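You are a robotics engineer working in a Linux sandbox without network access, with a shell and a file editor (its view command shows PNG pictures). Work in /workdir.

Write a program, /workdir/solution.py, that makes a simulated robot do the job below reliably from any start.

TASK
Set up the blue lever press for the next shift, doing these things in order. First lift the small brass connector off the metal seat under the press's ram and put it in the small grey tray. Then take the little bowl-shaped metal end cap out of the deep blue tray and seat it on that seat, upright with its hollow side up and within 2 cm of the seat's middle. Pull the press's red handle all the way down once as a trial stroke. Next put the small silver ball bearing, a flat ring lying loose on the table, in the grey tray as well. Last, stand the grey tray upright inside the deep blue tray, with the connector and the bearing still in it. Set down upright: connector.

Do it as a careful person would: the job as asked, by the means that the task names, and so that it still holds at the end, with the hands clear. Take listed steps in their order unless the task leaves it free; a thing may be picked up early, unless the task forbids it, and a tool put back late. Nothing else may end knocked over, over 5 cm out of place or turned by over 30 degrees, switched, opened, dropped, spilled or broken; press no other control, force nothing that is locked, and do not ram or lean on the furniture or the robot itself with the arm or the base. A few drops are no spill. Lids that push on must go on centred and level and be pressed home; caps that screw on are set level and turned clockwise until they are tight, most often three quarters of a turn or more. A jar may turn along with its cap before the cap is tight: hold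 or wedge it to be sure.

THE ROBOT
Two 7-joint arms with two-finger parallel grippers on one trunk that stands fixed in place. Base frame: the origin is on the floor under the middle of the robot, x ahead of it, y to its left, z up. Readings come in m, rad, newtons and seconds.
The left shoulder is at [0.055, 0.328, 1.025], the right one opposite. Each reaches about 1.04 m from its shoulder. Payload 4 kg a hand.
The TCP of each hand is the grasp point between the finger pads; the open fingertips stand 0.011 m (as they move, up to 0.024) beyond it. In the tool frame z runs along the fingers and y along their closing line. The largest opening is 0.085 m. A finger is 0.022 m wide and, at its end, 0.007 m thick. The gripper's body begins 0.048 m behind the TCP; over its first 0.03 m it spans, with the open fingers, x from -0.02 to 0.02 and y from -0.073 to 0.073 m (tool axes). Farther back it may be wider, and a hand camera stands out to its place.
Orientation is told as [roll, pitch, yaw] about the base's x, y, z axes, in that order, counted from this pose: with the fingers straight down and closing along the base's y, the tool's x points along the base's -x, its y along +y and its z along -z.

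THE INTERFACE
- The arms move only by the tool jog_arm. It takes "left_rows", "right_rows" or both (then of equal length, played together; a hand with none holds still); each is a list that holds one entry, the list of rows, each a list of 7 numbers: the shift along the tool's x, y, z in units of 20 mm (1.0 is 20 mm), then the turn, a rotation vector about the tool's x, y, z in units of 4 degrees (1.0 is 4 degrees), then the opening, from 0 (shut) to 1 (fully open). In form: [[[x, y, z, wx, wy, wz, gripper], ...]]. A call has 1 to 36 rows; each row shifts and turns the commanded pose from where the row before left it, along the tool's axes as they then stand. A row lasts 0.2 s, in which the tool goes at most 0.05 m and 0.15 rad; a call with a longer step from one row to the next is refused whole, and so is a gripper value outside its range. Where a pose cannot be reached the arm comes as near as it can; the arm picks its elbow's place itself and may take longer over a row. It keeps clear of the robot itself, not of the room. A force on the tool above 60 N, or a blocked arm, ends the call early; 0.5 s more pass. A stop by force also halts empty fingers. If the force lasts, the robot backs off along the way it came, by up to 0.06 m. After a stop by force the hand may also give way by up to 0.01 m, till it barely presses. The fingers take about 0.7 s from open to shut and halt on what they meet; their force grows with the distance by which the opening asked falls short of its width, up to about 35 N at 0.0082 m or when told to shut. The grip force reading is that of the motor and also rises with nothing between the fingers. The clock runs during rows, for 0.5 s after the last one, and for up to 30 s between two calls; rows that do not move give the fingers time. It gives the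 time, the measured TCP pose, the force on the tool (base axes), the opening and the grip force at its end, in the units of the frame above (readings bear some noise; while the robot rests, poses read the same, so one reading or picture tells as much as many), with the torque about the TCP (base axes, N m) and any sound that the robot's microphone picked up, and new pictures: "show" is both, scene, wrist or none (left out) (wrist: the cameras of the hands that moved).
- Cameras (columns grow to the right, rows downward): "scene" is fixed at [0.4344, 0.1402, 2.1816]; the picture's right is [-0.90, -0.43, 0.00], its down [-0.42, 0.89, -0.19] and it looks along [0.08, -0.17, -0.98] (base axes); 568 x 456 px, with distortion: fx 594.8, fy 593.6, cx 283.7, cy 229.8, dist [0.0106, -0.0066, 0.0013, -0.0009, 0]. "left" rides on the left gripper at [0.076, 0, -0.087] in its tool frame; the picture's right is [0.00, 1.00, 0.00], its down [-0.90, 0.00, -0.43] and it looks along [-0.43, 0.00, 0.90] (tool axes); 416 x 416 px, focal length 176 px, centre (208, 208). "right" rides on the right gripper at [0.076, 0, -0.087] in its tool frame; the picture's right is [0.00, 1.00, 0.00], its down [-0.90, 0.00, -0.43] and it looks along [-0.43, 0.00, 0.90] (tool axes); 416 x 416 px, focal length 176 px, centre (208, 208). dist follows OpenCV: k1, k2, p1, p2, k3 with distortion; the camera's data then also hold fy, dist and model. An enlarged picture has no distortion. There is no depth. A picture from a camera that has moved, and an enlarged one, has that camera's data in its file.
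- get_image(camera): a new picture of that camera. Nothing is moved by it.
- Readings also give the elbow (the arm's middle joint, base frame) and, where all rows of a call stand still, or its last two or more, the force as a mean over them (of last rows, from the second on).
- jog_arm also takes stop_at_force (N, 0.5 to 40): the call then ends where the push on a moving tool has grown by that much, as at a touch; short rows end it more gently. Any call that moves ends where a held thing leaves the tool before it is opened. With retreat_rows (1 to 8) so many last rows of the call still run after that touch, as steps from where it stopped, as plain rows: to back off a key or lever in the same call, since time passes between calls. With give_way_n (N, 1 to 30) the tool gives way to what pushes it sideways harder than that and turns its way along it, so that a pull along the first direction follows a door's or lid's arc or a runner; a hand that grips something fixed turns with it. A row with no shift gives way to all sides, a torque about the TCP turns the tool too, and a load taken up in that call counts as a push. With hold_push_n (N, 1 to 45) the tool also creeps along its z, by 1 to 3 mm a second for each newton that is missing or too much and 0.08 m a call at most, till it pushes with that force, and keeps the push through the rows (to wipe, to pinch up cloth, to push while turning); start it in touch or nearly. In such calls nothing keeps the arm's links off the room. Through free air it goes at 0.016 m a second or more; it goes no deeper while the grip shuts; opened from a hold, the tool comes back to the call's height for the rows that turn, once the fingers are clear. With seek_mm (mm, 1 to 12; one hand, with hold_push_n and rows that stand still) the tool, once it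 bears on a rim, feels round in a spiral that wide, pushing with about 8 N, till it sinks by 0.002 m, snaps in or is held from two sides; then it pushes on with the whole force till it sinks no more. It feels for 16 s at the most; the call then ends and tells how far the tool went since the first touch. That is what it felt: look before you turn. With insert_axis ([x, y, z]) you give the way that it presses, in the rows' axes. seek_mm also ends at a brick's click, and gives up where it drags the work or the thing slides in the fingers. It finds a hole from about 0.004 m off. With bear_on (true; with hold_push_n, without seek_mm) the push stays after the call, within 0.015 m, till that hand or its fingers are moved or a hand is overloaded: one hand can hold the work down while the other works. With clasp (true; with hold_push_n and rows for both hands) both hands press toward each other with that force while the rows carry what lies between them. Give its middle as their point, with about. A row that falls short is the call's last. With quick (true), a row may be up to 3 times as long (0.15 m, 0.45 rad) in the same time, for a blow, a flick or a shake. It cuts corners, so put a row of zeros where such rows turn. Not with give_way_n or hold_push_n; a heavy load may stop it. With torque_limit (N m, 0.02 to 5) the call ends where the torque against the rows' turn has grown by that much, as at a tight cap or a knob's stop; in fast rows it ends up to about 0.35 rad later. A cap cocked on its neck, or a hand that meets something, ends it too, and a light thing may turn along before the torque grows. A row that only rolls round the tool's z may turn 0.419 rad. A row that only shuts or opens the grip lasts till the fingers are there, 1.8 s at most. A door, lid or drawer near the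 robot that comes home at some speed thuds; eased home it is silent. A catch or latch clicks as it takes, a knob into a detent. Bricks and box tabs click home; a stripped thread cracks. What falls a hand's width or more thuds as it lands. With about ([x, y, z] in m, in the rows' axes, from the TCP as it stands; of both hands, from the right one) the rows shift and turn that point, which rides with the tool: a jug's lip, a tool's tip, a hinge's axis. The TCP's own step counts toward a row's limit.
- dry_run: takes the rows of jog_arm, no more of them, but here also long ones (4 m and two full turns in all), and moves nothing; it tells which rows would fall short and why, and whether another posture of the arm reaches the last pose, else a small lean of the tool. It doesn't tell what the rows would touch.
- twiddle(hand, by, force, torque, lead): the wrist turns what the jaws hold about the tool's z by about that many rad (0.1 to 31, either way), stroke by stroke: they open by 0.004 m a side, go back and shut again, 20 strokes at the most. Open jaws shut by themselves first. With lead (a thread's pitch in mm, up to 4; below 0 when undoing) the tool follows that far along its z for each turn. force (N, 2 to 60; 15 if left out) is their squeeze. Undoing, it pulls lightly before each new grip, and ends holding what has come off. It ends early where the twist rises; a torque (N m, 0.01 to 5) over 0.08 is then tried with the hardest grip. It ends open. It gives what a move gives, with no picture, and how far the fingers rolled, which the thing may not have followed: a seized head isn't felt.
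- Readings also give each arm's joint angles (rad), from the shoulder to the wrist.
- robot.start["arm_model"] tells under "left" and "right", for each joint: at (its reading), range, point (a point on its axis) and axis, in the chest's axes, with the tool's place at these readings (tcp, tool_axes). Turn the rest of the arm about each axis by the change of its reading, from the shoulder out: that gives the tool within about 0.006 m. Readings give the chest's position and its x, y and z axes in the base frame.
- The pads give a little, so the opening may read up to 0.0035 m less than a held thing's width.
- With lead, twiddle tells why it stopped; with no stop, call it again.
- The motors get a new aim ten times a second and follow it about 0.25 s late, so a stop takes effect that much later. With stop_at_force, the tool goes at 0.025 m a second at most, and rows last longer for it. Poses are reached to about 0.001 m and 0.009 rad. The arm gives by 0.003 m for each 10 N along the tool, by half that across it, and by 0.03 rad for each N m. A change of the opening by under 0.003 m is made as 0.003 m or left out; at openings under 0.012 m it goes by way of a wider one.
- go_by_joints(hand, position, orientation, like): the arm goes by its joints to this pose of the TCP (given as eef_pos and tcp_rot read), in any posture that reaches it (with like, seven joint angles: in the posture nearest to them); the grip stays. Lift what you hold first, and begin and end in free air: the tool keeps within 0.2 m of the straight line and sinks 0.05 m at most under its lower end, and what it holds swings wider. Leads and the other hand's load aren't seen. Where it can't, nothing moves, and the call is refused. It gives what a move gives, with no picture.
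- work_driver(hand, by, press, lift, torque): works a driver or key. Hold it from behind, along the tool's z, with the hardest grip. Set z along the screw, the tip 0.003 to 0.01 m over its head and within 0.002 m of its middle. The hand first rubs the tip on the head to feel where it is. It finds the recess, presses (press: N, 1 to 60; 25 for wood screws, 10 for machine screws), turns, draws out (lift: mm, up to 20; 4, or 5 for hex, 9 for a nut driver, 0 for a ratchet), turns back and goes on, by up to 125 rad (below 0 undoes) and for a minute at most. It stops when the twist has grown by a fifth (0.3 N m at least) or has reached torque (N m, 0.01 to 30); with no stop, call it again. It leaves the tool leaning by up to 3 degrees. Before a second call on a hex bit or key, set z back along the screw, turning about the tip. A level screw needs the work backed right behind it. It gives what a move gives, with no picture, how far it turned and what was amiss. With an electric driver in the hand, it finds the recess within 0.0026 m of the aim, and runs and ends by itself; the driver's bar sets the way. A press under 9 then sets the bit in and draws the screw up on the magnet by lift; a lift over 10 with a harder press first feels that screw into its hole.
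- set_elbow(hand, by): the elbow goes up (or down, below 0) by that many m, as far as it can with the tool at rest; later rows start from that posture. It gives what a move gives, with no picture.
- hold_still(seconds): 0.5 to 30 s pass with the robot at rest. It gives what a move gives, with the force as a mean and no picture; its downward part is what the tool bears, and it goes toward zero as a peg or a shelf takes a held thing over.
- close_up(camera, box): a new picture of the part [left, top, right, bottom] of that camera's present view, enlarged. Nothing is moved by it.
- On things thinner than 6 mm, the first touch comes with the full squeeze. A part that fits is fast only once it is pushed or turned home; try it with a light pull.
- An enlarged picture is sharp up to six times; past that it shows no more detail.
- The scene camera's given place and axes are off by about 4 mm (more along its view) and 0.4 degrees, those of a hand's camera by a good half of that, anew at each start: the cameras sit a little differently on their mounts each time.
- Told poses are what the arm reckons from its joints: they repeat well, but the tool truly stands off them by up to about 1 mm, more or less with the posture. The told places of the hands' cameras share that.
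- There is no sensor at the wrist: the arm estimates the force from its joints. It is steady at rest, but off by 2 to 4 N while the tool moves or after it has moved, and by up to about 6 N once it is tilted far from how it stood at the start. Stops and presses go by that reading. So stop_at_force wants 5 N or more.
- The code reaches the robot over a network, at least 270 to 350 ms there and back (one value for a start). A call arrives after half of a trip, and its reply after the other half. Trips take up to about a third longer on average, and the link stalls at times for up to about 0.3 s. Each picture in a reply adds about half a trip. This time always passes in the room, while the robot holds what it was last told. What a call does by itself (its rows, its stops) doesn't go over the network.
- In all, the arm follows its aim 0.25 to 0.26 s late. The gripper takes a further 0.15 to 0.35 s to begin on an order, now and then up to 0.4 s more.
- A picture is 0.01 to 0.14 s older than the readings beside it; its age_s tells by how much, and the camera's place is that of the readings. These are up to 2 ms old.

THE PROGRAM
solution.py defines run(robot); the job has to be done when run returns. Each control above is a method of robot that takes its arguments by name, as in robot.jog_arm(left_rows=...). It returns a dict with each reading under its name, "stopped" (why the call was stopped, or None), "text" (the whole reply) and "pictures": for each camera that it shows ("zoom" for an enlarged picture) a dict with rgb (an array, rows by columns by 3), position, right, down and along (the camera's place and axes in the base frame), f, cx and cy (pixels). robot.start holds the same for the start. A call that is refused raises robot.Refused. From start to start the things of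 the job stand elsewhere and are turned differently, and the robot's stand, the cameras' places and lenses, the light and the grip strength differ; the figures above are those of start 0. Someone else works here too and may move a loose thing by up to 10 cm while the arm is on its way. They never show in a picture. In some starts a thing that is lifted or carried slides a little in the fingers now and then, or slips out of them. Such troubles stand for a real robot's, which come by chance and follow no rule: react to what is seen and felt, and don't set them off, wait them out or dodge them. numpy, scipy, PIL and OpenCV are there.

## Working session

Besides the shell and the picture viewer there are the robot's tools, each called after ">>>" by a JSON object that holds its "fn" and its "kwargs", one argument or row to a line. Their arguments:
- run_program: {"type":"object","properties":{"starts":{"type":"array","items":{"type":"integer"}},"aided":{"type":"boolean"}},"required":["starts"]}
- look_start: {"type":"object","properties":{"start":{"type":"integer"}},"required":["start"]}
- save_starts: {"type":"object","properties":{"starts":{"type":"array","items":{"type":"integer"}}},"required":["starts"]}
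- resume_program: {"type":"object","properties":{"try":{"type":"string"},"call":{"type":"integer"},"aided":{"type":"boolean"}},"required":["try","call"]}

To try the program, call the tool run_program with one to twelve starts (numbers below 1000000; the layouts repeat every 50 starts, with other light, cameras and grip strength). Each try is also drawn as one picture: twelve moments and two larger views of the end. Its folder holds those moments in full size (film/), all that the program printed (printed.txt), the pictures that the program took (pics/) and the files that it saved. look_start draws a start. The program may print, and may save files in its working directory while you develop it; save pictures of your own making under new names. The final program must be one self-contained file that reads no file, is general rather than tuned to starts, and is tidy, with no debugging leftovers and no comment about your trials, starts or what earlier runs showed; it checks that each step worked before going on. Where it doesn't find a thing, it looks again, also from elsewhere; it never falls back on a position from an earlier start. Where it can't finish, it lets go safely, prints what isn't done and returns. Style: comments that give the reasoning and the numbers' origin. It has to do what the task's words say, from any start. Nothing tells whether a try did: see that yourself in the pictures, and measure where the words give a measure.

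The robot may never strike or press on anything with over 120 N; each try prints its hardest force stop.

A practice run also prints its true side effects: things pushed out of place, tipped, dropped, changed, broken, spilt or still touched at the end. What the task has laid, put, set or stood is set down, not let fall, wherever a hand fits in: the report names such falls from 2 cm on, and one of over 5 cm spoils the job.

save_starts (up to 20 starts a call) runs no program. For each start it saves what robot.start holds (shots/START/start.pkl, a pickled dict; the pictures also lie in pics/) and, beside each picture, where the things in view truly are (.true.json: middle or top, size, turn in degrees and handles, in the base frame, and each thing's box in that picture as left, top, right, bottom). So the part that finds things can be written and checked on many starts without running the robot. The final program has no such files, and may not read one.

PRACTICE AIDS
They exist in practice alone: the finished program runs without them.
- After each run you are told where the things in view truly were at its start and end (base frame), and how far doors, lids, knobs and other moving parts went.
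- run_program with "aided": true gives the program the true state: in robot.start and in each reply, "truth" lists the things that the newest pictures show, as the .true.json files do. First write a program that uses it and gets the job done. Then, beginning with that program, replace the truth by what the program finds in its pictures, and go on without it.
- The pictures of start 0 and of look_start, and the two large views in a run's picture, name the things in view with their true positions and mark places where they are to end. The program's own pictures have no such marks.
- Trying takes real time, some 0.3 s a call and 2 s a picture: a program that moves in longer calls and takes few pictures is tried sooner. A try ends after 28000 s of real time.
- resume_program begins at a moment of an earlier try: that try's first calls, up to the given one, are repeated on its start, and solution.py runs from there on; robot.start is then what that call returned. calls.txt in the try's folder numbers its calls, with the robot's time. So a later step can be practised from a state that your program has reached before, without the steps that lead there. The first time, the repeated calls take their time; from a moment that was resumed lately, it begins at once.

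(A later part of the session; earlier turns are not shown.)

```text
   #217 t491 jog_arm left [0.4599, 0.0453, 0.8143] F [-0.2, 0.0, 0.3] op 0.0167 stopped in row 9 (left hand): the force on the tool changed by as much as was asked; the commanded pose now lies on the row's line, as far along as th
   #221 t497 see grey      leftz  s0.58 v0.94 [ 0.4975 -0.0193  0.757 ] err  -2.5   0.7 yaw 0.1 dz 0
   #223 t497 see bearing   leftz  s0.13 v1.00 [ 0.4761 -0.0307  0.764 ] err -42.9 -23.7 dz 0
#223 t497 [977s] find connector
#224 t497 [979s] hunt connector
   #230 t514 see connector scenez s0.47 v1.00 [ 0.4828 -0.0331  0.764 ] err   0.8  -0.1 dz 0
   #230 t514 see connector scenez s0.27 v1.00 [ 0.4825 -0.0263  0.7765] err   0.5   6.7 (fallen model) dz 12
   #231 t514 see connector scenez s0.47 v1.00 [ 0.4828 -0.033   0.764 ] err   0.8  -0.0 dz 0
#231 t514 [1000s] find bearing
   #232 t514 see bearing   scenez s0.16 v0.27 [ 0.4818 -0.0273  0.764 ] err -37.2 -20.3 dz 0
#232 t514 [1002s] hunt bearing
   #234 t514 see bearing   scenez s0.71 v1.00 [ 0.5194 -0.0071  0.764 ] err   0.4  -0.1 dz 0
   #235 t514 see bearing   scenez s0.70 v1.00 [ 0.5195 -0.0071  0.764 ] err   0.5  -0.1 dz 0
#235 t514 [1006s] find grey
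   #236 t514 see grey      scenez s0.58 v0.72 [ 0.5031 -0.022   0.757 ] err   3.1  -2.0 yaw 0.3 dz 0
#236 t514 [1008s] find connector
   #237 t514 see connector scenez s0.47 v1.00 [ 0.4829 -0.033   0.764 ] err   0.9  -0.0 dz 0
#237 t514 [1010s] find cap
   #238 t514 see cap       scenez s0.47 v0.98 [ 0.8202 -0.2109  0.81  ] err   0.2   2.1 dz 0
   #238 t514 see cap       scenez s0.54 v0.91 [ 0.8196 -0.2093  0.826 ] err  -0.4   3.7 (fallen model) dz 16
#238 t514 [1012s] find bearing
   #239 t514 see bearing   scenez s0.71 v1.00 [ 0.5196 -0.0072  0.764 ] err   0.6  -0.2 dz 0
#239 t514 [1014s] withdraw 
The press is set up.
END #239 t514 [1014s]

start 15: the program ran to its end; ended at 1075 s after 527 calls; force stops 0; side effects: none; picture: runs/019_start15/film.png
truly, at the start (base frame, m): hose connector middle [0.793, 0.416, 0.828], turned -111.0 degrees; ball bearing tray inside top [0.473, 0.652, 0.757], turned -17.0 degrees; end cap middle [0.454, 0.173, 0.765], turned 26.0 degrees; lever press nest top [0.78, 0.43, 0.81], turned -90.0 degrees; lever press handle middle [0.757, 0.39, 1.313], turned to -0.0 degrees (shut 0.0, open 80.0); ball bearing middle [0.286, 0.417, 0.753], turned -72.0 degrees; ball bearing tray middle [0.473, 0.652, 0.772], turned -17.0 degrees; end cap tray inside top [0.442, 0.199, 0.757], turned 29.0 degrees; end cap tray middle [0.442, 0.199, 0.805], turned 29.0 degrees; lever press ram middle [0.78, 0.43, 1.054], slid to -0.0 (shut 0.0, open 0.08)
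truly, at the end (base frame, m): hose connector middle [0.429, 0.17, 0.782], turned 160.0 degrees; ball bearing tray inside top [0.421, 0.189, 0.764], turned -152.0 degrees; end cap middle [0.78, 0.43, 0.818], turned -44.0 degrees; lever press nest top [0.78, 0.43, 0.81], turned -90.0 degrees; lever press handle middle [0.757, 0.39, 1.313], turned to -0.0 degrees (shut 0.0, open 80.0); ball bearing middle [0.41, 0.209, 0.767], turned 177.0 degrees; ball bearing tray middle [0.421, 0.189, 0.779], turned -152.0 degrees; end cap tray inside top [0.442, 0.199, 0.757], turned 29.0 degrees; plain trigger housing middle [0.321, -0.79, 0.765], turned 12.0 degrees
truly, parts that move: lever press handle turns from 0 (shut) to 80 (open) degrees: -0 at the start, -0 to 76.3 on the way, -0 at the end; lever press ram slides from 0 (shut) to 80 (open) mm: -0 at the start, -0 to 76.3 on the way, 0 at the end
   #485 t1000 see grey      leftz  s0.63 v0.94 [0.4724 0.6494 0.75  ] err  -0.6  -2.6 yaw -0.5 dz 0
   #488 t1005 see grey      leftz  s0.54 v0.83 [0.4722 0.6494 0.75  ] err  -0.8  -2.6 yaw -0.5 dz 0
   #489 t1008 jog_arm left [0.3997, 0.6728, 0.8172] F [-0.1, 1.5, 0.9] op 0.036 
   #490 t1010 jog_arm left [0.3999, 0.6727, 0.807] F [0.4, 1.4, 1.0] op 0.036 
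   #491 shut: 0.0168 [-0.3  0.6  2.7]
#492 t1013 [1781s] put grey left lean 0d cost 2.7 final True
   #496 t1025 see blue      leftz  s0.73 v0.46 [0.4409 0.1997 0.75  ] err  -1.1   0.7 yaw -0.3 dz 0
   #497 t1025 see grey      leftz  s0.53 v0.50 [0.4236 0.1863 0.887 ] err   0.6   1.3 yaw 0.0 dz 1
   in hand: slid [-0.2817  1.2085 -1.006 ] err [0.6147 1.1205 0.0099] tilt 0
   #499 t1034 jog_arm left [0.4871, 0.2268, 0.8245] F [2.4, 0.5, 0.0] op 0.0168 
   #500 t1037 jog_arm left [0.4876, 0.2258, 0.8145] F [1.1, 0.9, 1.1] op 0.0168 stopped in row 9 (left hand): the force on the tool changed by as much as was asked; the commanded pose now lies on the row's line, as far along as th
   #504 t1043 see grey      leftz  s0.52 v0.95 [0.4208 0.1902 0.757 ] err  -0.2   1.2 yaw 0.7 dz 0
   #506 t1043 see bearing   leftz  s0.13 v1.00 [0.4291 0.1755 0.764 ] err  19.1 -33.5 dz 0
#506 t1043 [1844s] find connector
#507 t1043 [1846s] hunt connector
   #517 t1065 see connector scenez s0.45 v1.00 [0.4294 0.1694 0.764 ] err   0.4  -0.6 dz 0
   #518 t1065 see connector scenez s0.47 v1.00 [0.4295 0.1691 0.764 ] err   0.5  -0.9 dz 0
#518 t1065 [1886s] find bearing
   #519 t1065 see bearing   scenez s0.09 v0.17 [0.426  0.1658 0.764 ] err  16.0 -43.2 dz 0
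#519 t1065 [1889s] hunt bearing
   #521 t1065 see bearing   scenez s0.73 v1.00 [0.4105 0.2078 0.764 ] err   0.5  -1.2 dz 0
   #522 t1065 see bearing   scenez s0.73 v1.00 [0.4104 0.208  0.764 ] err   0.4  -1.0 dz 0
#522 t1065 [1895s] find grey
   #523 t1065 see grey      scenez s0.62 v0.84 [0.422  0.1875 0.757 ] err   1.0  -1.5 yaw -0.3 dz 0
#523 t1065 [1898s] find connector
   #524 t1065 see connector scenez s0.48 v1.00 [0.4294 0.1692 0.764 ] err   0.4  -0.8 dz 0
#524 t1065 [1900s] find cap
   #525 t1065 see cap       scenez s0.53 v1.00 [0.7808 0.4295 0.81  ] err   0.8  -0.5 dz 0
   #525 t1065 see cap       scenez s0.54 v1.00 [0.7795 0.4276 0.826 ] err  -0.5  -2.4 (fallen model) dz 16
#525 t1065 [1903s] find bearing
   #526 t1065 see bearing   scenez s0.73 v1.00 [0.4104 0.2079 0.764 ] err   0.4  -1.1 dz 0
#526 t1065 [1907s] withdraw 
The press is set up.
END #526 t1065 [1907s]

start 16: the program ran to its end; ended at 539 s after 256 calls; force stops 0; side effects: none; picture: runs/019_start16/film.png
truly, at the start (base frame, m): hose connector middle [0.82, -0.212, 0.828], turned -45.0 degrees; ball bearing tray inside top [0.724, 0.091, 0.757], turned 100.0 degrees; end cap middle [0.312, -0.08, 0.765], turned -80.0 degrees; lever press nest top [0.82, -0.212, 0.81], turned -135.0 degrees; lever press handle middle [0.776, -0.224, 1.313], turned to -0.0 degrees (shut 0.0, open 80.0); ball bearing middle [0.62, -0.132, 0.753], turned -24.0 degrees; ball bearing tray middle [0.724, 0.091, 0.772], turned 100.0 degrees; end cap tray inside top [0.34, -0.076, 0.757], turned -78.0 degrees; end cap tray middle [0.34, -0.076, 0.805], turned -78.0 degrees
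truly, at the end (base frame, m): hose connector middle [0.364, -0.097, 0.782], turned -12.0 degrees; ball bearing tray inside top [0.343, -0.098, 0.764], turned 102.0 degrees; end cap middle [0.82, -0.212, 0.818], turned -101.0 degrees; lever press nest top [0.82, -0.212, 0.81], turned -135.0 degrees; lever press handle middle [0.776, -0.224, 1.313], turned to -0.0 degrees (shut 0.0, open 80.0); ball bearing middle [0.317, -0.08, 0.767], turned 3.0 degrees; ball bearing tray middle [0.343, -0.098, 0.779], turned 102.0 degrees; end cap tray inside top [0.34, -0.076, 0.757], turned -78.0 degrees
truly, parts that move: lever press handle turns from 0 (shut) to 80 (open) degrees: -0 at the start, -0 to 76.5 on the way, -0 at the end; lever press ram slides from 0 (shut) to 80 (open) mm: -0 at the start, -0 to 76.5 on the way, 0 at the end
ue
   #231 t503 see blue      leftz  s0.75 v0.46 [ 0.3386 -0.0762  0.75  ] err  -1.4  -0.2 yaw 0.3 dz 0
   #232 t503 see grey      leftz  s0.39 v0.49 [ 0.3416 -0.0952  0.8877] err  -1.4  -2.2 yaw -0.8 TILT 4 dz 19
   in hand: slid [ 0.3766  0.4714 -2.    ] err [-0.7593 -1.991  16.6757] tilt 4
   #234 t511 jog_arm left [0.3235, -0.0236, 0.8288] F [0.2, 0.1, 2.2] op 0.017 
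   #235 t514 jog_arm left [0.3226, -0.0246, 0.8226] F [-0.4, -0.7, -1.9] op 0.0167 stopped in row 8 (left hand): the force on the tool changed by as much as was asked; the commanded pose now lies on the row's line, as far along as th
   #236 t515 jog_arm left [0.3238, -0.024, 0.8225] F [-0.6, -0.3, -0.1] op 0.0167 stopped in row 4 (left hand): the force on the tool changed by as much as was asked; the commanded pose now lies on the row's line, as far along as th
   #240 t521 see grey      leftz  s0.54 v0.93 [ 0.341  -0.0984  0.757 ] err  -2.0  -0.4 yaw -0.1 dz 0
   #241 t521 see connector leftz  s0.06 v1.00 [ 0.3435 -0.095   0.764 ] err -20.5   2.0 dz 0
   #242 t521 see bearing   leftz  s0.14 v1.00 [ 0.3575 -0.0947  0.764 ] err  40.5 -14.7 dz 0
#242 t521 [956s] find connector
#243 t521 [958s] hunt connector
   #247 t530 see connector scenez s0.40 v1.00 [ 0.3625 -0.0954  0.764 ] err  -1.5   1.6 dz 0
   #247 t530 see connector scenez s0.26 v1.00 [ 0.3682 -0.0982  0.7765] err   4.2  -1.2 (fallen model) dz 12
   #248 t530 see connector scenez s0.42 v1.00 [ 0.3625 -0.0955  0.764 ] err  -1.5   1.5 dz 0
#248 t530 [970s] find bearing
   #249 t530 see bearing   scenez s0.11 v0.21 [ 0.3683 -0.0944  0.764 ] err  51.3 -14.4 dz 0
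#249 t530 [972s] hunt bearing
   #251 t530 see bearing   scenez s0.72 v1.00 [ 0.3157 -0.0785  0.764 ] err  -1.3   1.5 dz 0
   #252 t530 see bearing   scenez s0.71 v1.00 [ 0.3156 -0.0783  0.764 ] err  -1.4   1.7 dz 0
#252 t530 [977s] find grey
   #253 t530 see grey      scenez s0.66 v0.84 [ 0.343  -0.0956  0.757 ] err   0.0   2.4 yaw 0.4 dz 0
#253 t530 [978s] find connector
   #254 t530 see connector scenez s0.43 v1.00 [ 0.3624 -0.0956  0.764 ] err  -1.6   1.4 dz 0
#254 t530 [980s] find cap
   #255 t530 see cap       scenez s0.46 v0.88 [ 0.8192 -0.211   0.81  ] err  -0.8   1.0 dz 0
   #255 t530 see cap       scenez s0.55 v0.85 [ 0.8189 -0.2101  0.826 ] err  -1.1   1.9 (fallen model) dz 16
#255 t530 [983s] find bearing
   #256 t530 see bearing   scenez s0.71 v1.00 [ 0.3156 -0.0783  0.764 ] err  -1.4   1.7 dz 0
#256 t530 [985s] withdraw 
The press is set up.
END #256 t530 [985s]

start 17: the program ran to its end; ended at 662 s after 301 calls; force stops 0; side effects: none; picture: runs/019_start17/film.png
truly, at the start (base frame, m): hose connector middle [0.82, -0.212, 0.828], turned -45.0 degrees; ball bearing tray inside top [0.839, 0.264, 0.757], turned -36.0 degrees; end cap middle [0.417, -0.006, 0.765], turned -109.0 degrees; lever press nest top [0.82, -0.212, 0.81], turned -135.0 degrees; lever press handle middle [0.776, -0.224, 1.313], turned to -0.0 degrees (shut 0.0, open 80.0); ball bearing middle [0.762, -0.122, 0.753], turned 44.0 degrees; ball bearing tray middle [0.839, 0.264, 0.772], turned -36.0 degrees; end cap tray inside top [0.444, -0.016, 0.757], turned -107.0 degrees
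truly, at the end (base frame, m): hose connector middle [0.461, -0.081, 0.782], turned 94.0 degrees; ball bearing tray inside top [0.438, -0.037, 0.764], turned -106.0 degrees; end cap middle [0.82, -0.212, 0.818], turned 139.0 degrees; lever press nest top [0.82, -0.212, 0.81], turned -135.0 degrees; lever press handle middle [0.776, -0.224, 1.313], turned to -0.0 degrees (shut 0.0, open 80.0); ball bearing middle [0.47, -0.023, 0.767], turned 57.0 degrees; ball bearing tray middle [0.438, -0.037, 0.779], turned -106.0 degrees; end cap tray inside top [0.444, -0.016, 0.757], turned -107.0 degrees
truly, parts that move: lever press handle turns from 0 (shut) to 80 (open) degrees: -0 at the start, -0 to 76.5 on the way, -0 at the end; lever press ram slides from 0 (shut) to 80 (open) mm: -0 at the start, -0 to 76.5 on the way, 0 at the end
earing   scenez s0.70 v1.00 [0.6936 0.2546 0.757 ] err  -0.4   1.6 dz 0
#269 t596 [1126s] take grey left lean 0d cost 2.3 final True
   #274 t608 see grey      leftz  s0.65 v0.93 [0.6887 0.2187 0.75  ] err  -1.3   0.7 yaw 0.1 dz 0
   #277 t613 see grey      leftz  s0.58 v0.82 [0.6889 0.2184 0.75  ] err  -1.1   0.4 yaw 0.2 dz 0
   #278 t616 jog_arm left [0.6351, 0.2725, 0.8168] F [1.2, 0.3, -0.3] op 0.0361 
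   #279 t618 jog_arm left [0.6352, 0.2727, 0.8072] F [0.6, 0.5, 0.4] op 0.0361 
   #280 shut: 0.0168 [ 0.5 -0.1 -0.1]
#281 t622 [1160s] put grey left lean 0d cost 2.3 final True
   #284 t629 see blue      leftz  s0.75 v0.44 [ 0.4426 -0.015   0.75  ] err  -1.4   1.0 yaw -0.7 dz 0
   #285 t629 see grey      leftz  s0.51 v0.50 [ 0.4359 -0.0344  0.8874] err  -2.1  -1.4 yaw -0.1 TILT 2 dz 9
   in hand: slid [ 0.8886 -1.065  -1.0039] err [-2.0163 -1.3607  8.3682] tilt 2
   #287 t638 jog_arm left [0.4591, 0.0368, 0.8243] F [0.2, -0.1, -2.3] op 0.0171 
   #288 t640 jog_arm left [0.4593, 0.0367, 0.8178] F [-0.8, 0.6, -2.2] op 0.0168 stopped in row 8 (left hand): the force on the tool changed by as much as was asked; the commanded pose now lies on the row's line, as far along as th
   #289 t642 jog_arm left [0.4592, 0.0369, 0.8175] F [0.3, 0.7, 1.1] op 0.0168 stopped in row 4 (left hand): the force on the tool changed by as much as was asked; the commanded pose now lies on the row's line, as far along as th
   #293 t648 see grey      leftz  s0.55 v0.95 [ 0.4385 -0.0365  0.757 ] err   0.5   0.5 yaw -0.6 dz 0
   #294 t648 see connector leftz  s0.49 v1.00 [ 0.4601 -0.081   0.764 ] err  -0.9   0.0 dz 0
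   #294 t648 see connector leftz  s0.34 v1.00 [ 0.4566 -0.072   0.7765] err  -4.4   9.0 (fallen model) dz 12
   #295 t648 see bearing   leftz  s0.72 v1.00 [ 0.4694 -0.0227  0.764 ] err  -0.6   0.3 dz 0
#297 t658 [1222s] find grey
   #298 t658 see grey      scenez s0.60 v1.00 [ 0.438  -0.0348  0.757 ] err   0.0   2.2 yaw -0.6 dz 0
#298 t658 [1224s] find connector
   #299 t658 see connector scenez s0.44 v1.00 [ 0.4599 -0.0793  0.764 ] err  -1.1   1.7 dz 0
#299 t658 [1226s] find cap
   #300 t658 see cap       scenez s0.45 v0.98 [ 0.8193 -0.2101  0.81  ] err  -0.7   1.9 dz 0
   #300 t658 see cap       scenez s0.51 v0.94 [ 0.8188 -0.2083  0.826 ] err  -1.2   3.7 (fallen model) dz 16
#300 t658 [1229s] find bearing
   #301 t658 see bearing   scenez s0.71 v1.00 [ 0.4696 -0.021   0.764 ] err  -0.4   2.0 dz 0
#301 t658 [1231s] withdraw 
The press is set up.
END #301 t658 [1231s]
```

```bash
cd /workdir/runs; for d in 019_start{6,7,8,9,10,11,12,13,14,15,16,17}; do echo "== $d"; grep -E "looking again|heard|Traceback|^#.*(take|stroke)" $d/printed.txt | sed -E 's/\[[0-9]+s\] //; s/jog_arm.*heard/heard/' | tr '\n' ';' | cut -c1-1500; echo; done
```

```text
== 019_start6
#29 t64 take connector right lean 60u cost 2.3 final True;#58 t134 take cap right lean 10u cost 4.0 final False;#82 t185 take cap right lean 60u cost 1.0 final True;   #109 t243 heard: thud;no way to move the cap was found; looking again;no way to move the cap was found; looking again;no way to move the cap was found; looking again;no way to move the cap was found; looking again;

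== 019_start7
#25 t58 take connector left lean 60u cost 2.5 final True;#49 t113 take cap right lean 30u cost 4.7 final False;#78 t186 take cap right lean 55u cost 0.7 final True;#102 t233 stroke ;   #129 t308 heard: thud stopped in row 26 (right hand): the force on the tool changed by as much as was asked; the commanded pose now lies on the row's line, as f;#146 t352 take bearing left lean 20d cost 4.9 final True;the left hand was stopped: stopped in row 4 (left hand): the held thing left the tool; the commanded pose is now the measured one; looking again;#173 t414 take bearing left lean 40u cost 6.7 final False;#195 t467 take bearing left lean 0d cost 0.9 final True;#216 t508 take grey right lean 0d cost 2.4 final True;

== 019_start8
#27 t68 take connector left lean 60u cost 2.7 final True;#53 t130 take cap right lean 10u cost 4.2 final False;the cap is not where it was; looking again;#75 t170 take cap right lean 0d cost 4.5 final False;#99 t227 take cap left lean 60u cost 1.5 final True;#127 t285 take cap right lean 55u cost 0.9 final True;#161 t353 take cap right lean 55u cost 0.8 final True;#190 t412 stroke ;   #226 t504 heard: thud stopped in row 26 (right hand): the force on the tool changed by as much as was asked; the commanded pose now lies on the row's line, as f;#248 t555 take bearing left lean 10u cost 2.1 final True;#274 t610 take grey left lean 0d cost 2.3 final True;

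== 019_start9
#30 t63 take grey left lean 50u cost 5.4 final False;#53 t121 take connector right lean 50u cost 3.9 final True;#82 t186 take cap right lean 10u cost 4.3 final False;the cap is not where it was; looking again;#103 t233 take cap right lean 20u cost 4.5 final False;#126 t286 take cap right lean 55u cost 1.3 final True;#153 t335 take cap right lean 55u cost 0.6 final True;#176 t373 stroke ;   #203 t451 heard: thud stopped in row 25 (right hand): the force on the tool changed by as much as was asked; the commanded pose now lies on the row's line, as f;#222 t499 take bearing left lean 0d cost 2.8 final True;#251 t555 take grey left lean 10u cost 2.9 final True;

== 019_start10
#24 t67 take grey left lean 30u cost 5.5 final False;#45 t114 take connector right lean 60u cost 3.0 final True;#74 t180 take cap right lean 10u cost 4.1 final False;#97 t230 take cap right lean 55u cost 1.1 final True;#120 t274 take cap right lean 55u cost 0.7 final True;#147 t320 stroke ;the right arm did not swing as planned: None; looking again;#168 t378 stroke ;   #187 t439 heard: thud stopped in row 26 (right hand): the force on the tool changed by as much as was asked; the commanded pose now lies on the row's line, as f;#205 t487 take bearing left lean 10u cost 2.2 final True;the grip on the bearing missed; looking again;#226 t526 take bearing right lean 10d cost 3.6 final True;#248 t573 take grey left lean 0d cost 2.5 final True;

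== 019_start11
#25 t64 take connector right lean 60u cost 4.8 final False;#52 t134 take connector left lean 10u cost 0.4 final True;#81 t198 take cap right lean 20u cost 4.9 final False;#107 t262 take cap right lean 55u cost 1.7 final True;#137 t321 stroke ;   #158 t371 heard: thud stopped in row 26 (right hand): the force on the tool changed by as much as was asked; the commanded pose now lies on the row's line, as f;#178 t420 take cap right lean 60u cost 3.7 final True;#210 t484 take bearing left lean 40u cost 7.2 final False;the grip on the bearing missed; looking again;#238 t546 take bearing left lean 40u cost 7.2 final False;#259 t598 take bearing left lean 0d cost 0.9 final True;#285 t651 take grey left lean 10d cost 3.5 final True;

== 019_start12
#24 t58 take connector right lean 55u cost 2.6 final True;#49 t118 take cap right lean 10u cost 4.1 final False;#72 t170 take cap right lean 55u cost 1.1 final True;#97 t216 stroke ;   #121 t291 heard: thud stopped in row 26 (right hand): the force on the tool changed by as much as was asked; the commanded pose now lies on the row's line, as f;#140 t340 take bearing left lean 20u cost 3.4 final True;#164 t388 take grey left lean 0d cost 2.6 final True;

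== 019_start13
#28 t78 take connector right lean 60u cost 2.8 final True;the right hand was stopped: stopped in row 18 (right hand): the held thing left the tool; the commanded pose is now the measured one; looking again;#54 t141 take connector right lean 123u cost 8.5 final False;#76 t197 take connector right lean 63u cost 5.6 final False;#100 t248 take connector left lean 10u cost 0.3 final True;#127 t311 take cap right lean 10u cost 6.4 final False;the cap has been moved; looking again;no way to move the cap was found; looking again;no way to move the cap was found; looking again;no way to move the cap was found; looking again;no way to move the cap was found; looking again;

== 019_start14
#30 t62 take grey left lean 45u cost 5.5 final False;#53 t119 take connector left lean 60u cost 2.8 final True;#78 t165 take cap right lean 10u cost 4.1 final False;#109 t234 take cap right lean 55u cost 0.8 final True;#134 t279 stroke ;   #155 t348 heard: thud stopped in row 25 (right hand): the force on the tool changed by as much as was asked; the commanded pose now lies on the row's line, as f;#172 t394 take bearing left lean 0d cost 0.8 final True;#195 t442 take grey left lean 0d cost 2.5 final True;

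== 019_start15
#39 t62 take connector left lean 60u cost 2.6 final True;#66 t130 take cap left lean 10u cost 3.9 final False;the cap is not where it was; looking again;#90 t174 take cap left lean 10u cost 4.0 final False;#116 t234 take cap left lean 55u cost 1.0 final True;#144 t288 take cap left lean 55u cost 0.8 final True;the left hand was stopped: stopped in row 3 (left hand): the held thing left the tool; the commanded pose is now the measured one; looking again;#169 t338 take cap left lean 55u cost 0.9 final True;#198 t395 take cap left lean 55u cost 0.9 final True;the left hand was stopped: stopped in row 3 (left hand): the held thing left the tool; the commanded pose is now the measured one; looking again;#230 t460 take cap left lean 55u cost 0.9 final True;the grip on the cap missed; looking again;#248 t499 take cap left lean 55u cost 0.9 final True;the left hand was stopped: stopped in row 3 (left hand): the held thing left the tool; the commanded pose is now the measured one; looking again;#280 t562 take cap left lean 55u cost 0.9 final True;#308 t616 stroke ;the left arm did not swing as planned: None; looking again;#314 t640 stroke ;   #323 t669 heard: thud stopped in row 24 (left hand): the force on the tool changed by as much as was asked; the commanded pose now lies on the row's line, as fa;#344 t720 take cap left lean 65u cost 1.2 final True;the left hand was stopped: stopped in row 1 (left hand): the held thing left the tool; the commanded pose is now the measured one; loo

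== 019_start16
#24 t65 take connector right lean 60u cost 2.3 final True;#52 t124 take cap right lean 10u cost 4.0 final False;#79 t180 take cap right lean 55u cost 1.1 final True;the right hand was stopped: stopped in row 6 (right hand): the held thing left the tool; the commanded pose is now the measured one; looking again;#102 t224 take cap right lean 55u cost 1.1 final True;#128 t278 take cap right lean 55u cost 0.6 final True;#151 t314 stroke ;   #174 t380 heard: thud stopped in row 26 (right hand): the force on the tool changed by as much as was asked; the commanded pose now lies on the row's line, as f;#190 t419 take bearing left lean 10u cost 2.8 final True;#214 t466 take grey left lean 10d cost 2.7 final True;

== 019_start17
#24 t62 take connector left lean 60u cost 3.6 final True;the grey is not where it was; looking again;the left hand was stopped: stopped in row 7 (left hand): the held thing left the tool; the commanded pose is now the measured one; looking again;#55 t129 take grey left lean 40u cost 5.3 final False;#87 t197 take connector left lean 0d cost 1.4 final True;#110 t246 take cap right lean 10u cost 4.0 final False;#135 t304 take cap right lean 55u cost 0.9 final True;#159 t348 stroke ;   #184 t422 heard: thud stopped in row 26 (right hand): the force on the tool changed by as much as was asked; the commanded pose now lies on the row's line, as f;#202 t466 take bearing left lean 30u cost 7.2 final True;the left hand was stopped: stopped in row 30 (left hand): the held thing left the tool; the commanded pose is now the measured one; looking again;#224 t514 take bearing left lean 10u cost 1.7 final True;#247 t561 take grey left lean 0d cost 2.1 final True;the left hand was stopped: stopped in row 9 (left hand): the held thing left the tool; the commanded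 pose is now the measured one; looking again;#269 t596 take grey left lean 0d cost 2.3 final True;
```

```bash
cd /workdir/runs; sed -n '/take cap/,/find cap/p' 019_start6/printed.txt | cut -c1-200 | head -60; ls 019_start6/pics | tail -30
```

```text
#58 t134 [300s] take cap right lean 10u cost 4.0 final False
   #65 t148 see cap       rightz s0.66 v1.00 [ 0.5913 -0.168   0.757 ] err   1.3   0.0 dz 0
   #68 t153 see cap       rightz s0.62 v1.00 [ 0.5912 -0.1683  0.757 ] err   1.2  -0.3 dz 0
   #69 t157 jog_arm right [0.5897, -0.166, 0.7989] F [1.1, -1.2, 1.6] op 0.0563 
   #70 t159 jog_arm right [0.59, -0.1658, 0.7892] F [1.1, -0.2, 2.2] op 0.0563 
   #71 shut: 0.0373 [ 0.3 -0.3  4.5]
#72 t163 [342s] put cap right lean 10u cost 4.0 final False
   #76 t175 jog_arm right [0.5375, 0.0739, 0.7921] F [1.0, -0.4, 0.8] op 0.0364 
   #77 t178 jog_arm right [0.5375, 0.0743, 0.7838] F [-0.3, -0.5, 1.6] op 0.0364 stopped in row 9 (right hand): the force on the tool changed by as much as was asked; the commanded pose now lies on th
   #78 t179 jog_arm right [0.5373, 0.0743, 0.784] F [-0.2, 0.5, 1.3] op 0.0364 stopped in row 4 (right hand): the force on the tool changed by as much as was asked; the commanded pose now lies on the 
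   #82 t185 see cap       rightz s0.60 v1.00 [0.5401 0.0729 0.75  ] err   1.1   0.9 dz 0
   #82 t185 see cap       rightz s0.54 v1.00 [0.5412 0.0721 0.766 ] err   2.2   0.1 (fallen model) dz 16
#82 t185 [387s] take cap right lean 60u cost 1.0 final True
   #91 t202 see cap       rightz s0.67 v1.00 [0.5394 0.0729 0.75  ] err   0.4   0.9 dz 0
   #91 t202 see cap       rightz s0.49 v1.00 [0.5385 0.0724 0.766 ] err  -0.5   0.4 (fallen model) dz 16
   #94 t207 see cap       rightz s0.67 v1.00 [0.54   0.0727 0.75  ] err   1.0   0.7 dz 0
   #95 t211 jog_arm right [0.5293, 0.0679, 0.788] F [2.1, 1.8, 4.2] op 0.0563 
   #96 t212 jog_arm right [0.5301, 0.067, 0.778] F [1.5, 2.7, 2.8] op 0.0563 
   #97 shut: 0.0376 [0.7 0.8 5.7]
#98 t216 [448s] put cap right lean 60u cost 1.0 final True
   #102 t226 see seat      rightz s0.45 v0.78 [ 0.8919 -0.2109  0.    ] err   0.9   1.1
   #103 t226 see cap       rightz s0.59 v0.84 [ 0.8126 -0.2048  0.8664] err   0.6   1.2 dz 2
   in hand: slid [-0.5082  0.085  -1.0003] err [0.7913 1.0194 1.3884] tilt 0
   #105 t234 jog_arm right [0.8807, -0.2105, 0.8501] F [2.3, -1.1, 2.2] op 0.0376 
   #106 t237 jog_arm right [0.881, -0.2106, 0.8402] F [1.8, -0.3, 7.3] op 0.0376 
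   #109 t243 jog_arm right [0.7688, -0.2, 0.9119] F [4.0, -0.8, 1.7] op 0.0704 heard: thud
   #110 t243 see seat      rightz s0.43 v0.87 [ 0.8922 -0.2115  0.    ] err   1.2   0.5
   #111 t243 see cap       rightz s0.09 v1.00 [ 0.8865 -0.2043  0.81  ] err 131.5 -15.3 TILT 161 dz 65
#111 t243 [505s] find cap
110_scene.json
110_scene.png
111_zoom.json
111_zoom.png
114_zoom.json
114_zoom.png
123_scene.json
123_scene.png
124_zoom.json
124_zoom.png
125_zoom.json
125_zoom.png
133_zoom.json
133_zoom.png
134_zoom.json
134_zoom.png
135_zoom.json
135_zoom.png
144_scene.json
144_scene.png
145_zoom.json
145_zoom.png
146_zoom.json
146_zoom.png
147_zoom.json
147_zoom.png
148_zoom.json
148_zoom.png
150_zoom.json
150_zoom.png
```

```bash
cd /workdir/runs; for s in 8 9 10 16; do echo "=== $s"; awk '/put cap .*final True/{p=1} /take |stroke/{p=0} p' 019_start$s/printed.txt | grep -v "fallen model" | cut -c1-130; done
```

```text
=== 8
#115 t265 [589s] put cap left lean 60u cost 1.5 final True
   #118 t270 see seat      leftz  s0.46 v0.39 [ 0.8192 -0.2128  0.    ] err  -0.8  -0.8
   #119 t270 see cap       leftz  s0.51 v0.85 [ 0.7962 -0.1988  0.835 ] err  -1.8  -0.8 TILT 2 dz 3
   in hand: slid [-0.2251 -2.791  -1.0024] err [-1.4911 -1.0134  2.0103] tilt 2
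   #121 t277 jog_arm left [0.8121, -0.2037, 0.8494] F [0.3, 2.5, 1.1] op 0.0376 
   #122 t279 jog_arm left [0.8123, -0.2037, 0.8408] F [0.3, 2.3, 6.0] op 0.0376 
   #126 t285 see seat      leftz  s0.61 v0.81 [ 0.8188 -0.2133  0.    ] err  -1.2  -1.3
   #127 t285 see cap       leftz  s0.48 v1.00 [ 0.8202 -0.2118  0.81  ] err  -0.8  -0.8 dz 0
#148 t334 [695s] put cap right lean 55u cost 0.9 final True
   #151 t336 see seat      rightz s0.41 v0.34 [ 0.8232 -0.2094  0.    ] err   3.2   2.6
   #152 t336 see cap       rightz s0.55 v0.83 [ 0.7992 -0.199   0.8369] err   1.2   3.0 dz 1
   in hand: slid [-0.1353  0.7598  0.002 ] err [1.2391 2.9565 0.9231] tilt 0
   #154 t342 jog_arm right [0.8144, -0.2044, 0.8485] F [1.7, 1.1, -1.5] op 0.0376 
   #155 t345 jog_arm right [0.8145, -0.2044, 0.8408] F [0.7, 0.9, -0.2] op 0.0376 stopped in row 9 (right hand): the force on the 
   #156 t347 jog_arm right [0.8145, -0.2043, 0.8408] F [1.0, 1.1, -0.3] op 0.0376 stopped in row 4 (right hand): the force on the 
   #160 t353 see seat      rightz s0.63 v0.87 [ 0.822  -0.2099  0.    ] err   2.0   2.1
   #161 t353 see cap       rightz s0.46 v1.00 [ 0.8236 -0.2099  0.81  ] err   1.6   2.1 dz 0
#177 t393 [786s] put cap right lean 55u cost 0.8 final True
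   #180 t394 see seat      rightz s0.36 v0.27 [ 0.8223 -0.2101  0.    ] err   2.3   1.9
   #181 t394 see cap       rightz s0.48 v0.83 [ 0.7974 -0.2077  0.838 ] err   1.4   2.3 dz 2
   in hand: slid [ 0.4675 -0.1859  0.0012] err [1.4039 2.2651 1.9712] tilt 0
   #183 t400 jog_arm right [0.8113, -0.2087, 0.8499] F [1.9, 1.5, -2.3] op 0.0376 
   #184 t404 jog_arm right [0.8113, -0.2085, 0.8405] F [1.7, 2.5, -0.7] op 0.0376 stopped in row 9 (right hand): the force on the 
   #185 t405 jog_arm right [0.8113, -0.2086, 0.8405] F [0.5, 3.2, 4.0] op 0.0376 
   #189 t412 see seat      rightz s0.55 v0.87 [ 0.8215 -0.2106  0.    ] err   1.5   1.4
   #190 t412 see cap       rightz s0.51 v1.00 [ 0.8223 -0.2101  0.81  ] err   1.3   1.9 dz 0
=== 9
#141 t314 [669s] put cap right lean 55u cost 1.3 final True
   #144 t319 see seat      rightz s0.50 v0.42 [ 0.856  -0.2458  0.    ] err  -0.0   1.2
   #145 t319 see cap       rightz s0.53 v0.83 [ 0.8334 -0.2352  0.8366] err  -0.6   0.8 TILT 1 dz 1
   in hand: slid [0.2788 0.4067 0.001 ] err [-0.6414  0.8389  0.5815] tilt 1
   #147 t326 jog_arm right [0.8455, -0.2419, 0.8487] F [1.5, 0.1, 0.5] op 0.0376 
   #148 t329 jog_arm right [0.846, -0.2421, 0.8408] F [1.0, -1.3, 5.1] op 0.0376 
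   #152 t335 see seat      rightz s0.61 v0.81 [ 0.8568 -0.2474  0.    ] err   0.8  -0.4
   #153 t335 see cap       rightz s0.48 v1.00 [ 0.8562 -0.2459  0.81  ] err   1.2   1.1 dz 0
#164 t356 [755s] put cap right lean 55u cost 0.6 final True
   #167 t357 see seat      rightz s0.39 v0.31 [ 0.8567 -0.2462  0.    ] err   0.7   0.8
   #168 t357 see cap       rightz s0.55 v0.83 [ 0.8343 -0.236   0.8369] err   0.3   1.0 dz 2
   in hand: slid [ 0.1754  0.6886 -0.0012] err [0.3348 1.0483 1.8816] tilt 0
   #170 t364 jog_arm right [0.8464, -0.2418, 0.8488] F [-0.5, -0.8, 0.0] op 0.0376 
   #171 t367 jog_arm right [0.8466, -0.2418, 0.8406] F [-1.9, -1.8, 5.3] op 0.0376 
   #175 t373 see seat      rightz s0.60 v0.87 [ 0.8565 -0.2468  0.    ] err   0.5   0.2
   #176 t373 see cap       rightz s0.46 v1.00 [ 0.8574 -0.2459  0.81  ] err   0.4   1.1 dz 0
=== 10
#108 t252 [556s] put cap right lean 55u cost 1.1 final True
   #111 t258 see seat      rightz s0.43 v0.37 [ 0.8204 -0.2134  0.    ] err   0.4  -1.4
   #112 t258 see cap       rightz s0.34 v0.83 [ 0.7942 -0.2087  0.838 ] err  -1.8  -0.7 dz 6
   in hand: slid [-1.4093  0.0939 -3.9996] err [-0.9646 -0.8231  2.0024] tilt 0
   #114 t264 jog_arm right [0.8113, -0.2138, 0.8534] F [2.5, -1.6, -0.1] op 0.0359 
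   #115 t267 jog_arm right [0.8119, -0.2137, 0.8451] F [1.4, -3.7, 3.5] op 0.0359 
   #119 t274 see seat      rightz s0.53 v0.87 [ 0.8201 -0.2138  0.    ] err   0.1  -1.8
   #120 t274 see cap       rightz s0.46 v1.00 [ 0.8221 -0.2144  0.81  ] err   0.1  -1.4 dz 0
#135 t302 [654s] put cap right lean 55u cost 0.7 final True
   #138 t304 see seat      rightz s0.39 v0.30 [ 0.8206 -0.2136  0.    ] err   0.6  -1.6
   #139 t304 see cap       rightz s0.54 v0.83 [ 0.7995 -0.1995  0.837 ] err  -0.5  -1.5 dz 2
   in hand: slid [-0.594   0.2202 -0.9979] err [-0.3087 -1.6255  1.0335] tilt 0
   #141 t311 jog_arm right [0.8119, -0.2085, 0.8503] F [2.7, -2.7, -1.7] op 0.0377 
   #142 t314 jog_arm right [0.8119, -0.2083, 0.8414] F [1.3, -1.9, 4.1] op 0.0372 
   #146 t320 see seat      rightz s0.62 v0.87 [ 0.8202 -0.2143  0.    ] err   0.2  -2.3
   #147 t320 see cap       rightz s0.44 v1.00 [ 0.8205 -0.2144  0.81  ] err   0.5  -2.4 dz 0
=== 16
#93 t208 [439s] put cap right lean 55u cost 1.1 final True
   #94 t210 jog_arm right [0.571, -0.0414, 0.8245] F [0.8, -0.5, 2.3] op 0.0124 stopped in row 6 (right hand): the held thing left
the right hand was stopped: stopped in row 6 (right hand): the held thing left the tool; the commanded pose is now the measured on
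#94 t210 [442s] withdraw 
#95 t212 [446s] find cap
   #96 t212 see cap       scenez s0.18 v0.25 [ 0.554  -0.0008  0.75  ] err   0.0   9.2 dz 0
#96 t212 [448s] hunt cap
   #101 t224 see cap       scenez s0.66 v1.00 [ 0.5532 -0.0081  0.75  ] err  -0.8   1.9 dz 0
   #102 t224 see cap       scenez s0.67 v1.00 [ 0.5531 -0.0082  0.75  ] err  -0.9   1.8 dz 0
#115 t254 [537s] put cap right lean 55u cost 1.1 final True
   #118 t261 see seat      rightz s0.44 v0.40 [ 0.8208 -0.2151  0.    ] err   0.8  -3.1
   #119 t261 see cap       rightz s0.47 v0.83 [ 0.7954 -0.2104  0.8373] err  -1.6  -1.4 TILT 1 dz 3
   in hand: slid [ 0.5486 -0.5501 -2.0007] err [-0.9618 -1.4361  1.3022] tilt 1
   #121 t267 jog_arm right [0.8096, -0.2136, 0.8512] F [-0.8, -0.1, 0.2] op 0.0369 
   #122 t270 jog_arm right [0.8099, -0.2135, 0.8423] F [-0.3, 0.0, 2.9] op 0.0369 stopped in row 9 (right hand): the force on the 
   #123 t271 jog_arm right [0.8102, -0.2136, 0.8425] F [-1.8, 0.1, 7.3] op 0.0369 
   #127 t278 see seat      rightz s0.54 v0.87 [ 0.8207 -0.2153  0.    ] err   0.7  -3.3
   #128 t278 see cap       rightz s0.49 v1.00 [ 0.822  -0.2162  0.81  ] err  -0.0  -2.2 dz 0
#139 t298 [612s] put cap right lean 55u cost 0.6 final True
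   #142 t299 see seat      rightz s0.32 v0.25 [ 0.8203 -0.2143  0.    ] err   0.3  -2.3
   #143 t299 see cap       rightz s0.44 v0.86 [ 0.7955 -0.2142  0.8373] err  -0.5  -2.2 TILT 1 dz 2
   in hand: slid [-1.2336 -1.1175 -0.9963] err [-0.2621 -2.237   1.344 ] tilt 1
   #145 t305 jog_arm right [0.8118, -0.2124, 0.8505] F [-0.8, -1.6, 1.2] op 0.0375 
   #146 t308 jog_arm right [0.8116, -0.2124, 0.8412] F [-0.7, -1.1, 4.2] op 0.0372 stopped in row 9 (right hand): the force on the
   #150 t314 see seat      rightz s0.55 v0.84 [ 0.8204 -0.2156  0.    ] err   0.4  -3.6
   #151 t314 see cap       rightz s0.51 v1.00 [ 0.8215 -0.2148  0.81  ] err   0.5  -2.8 dz 0
```

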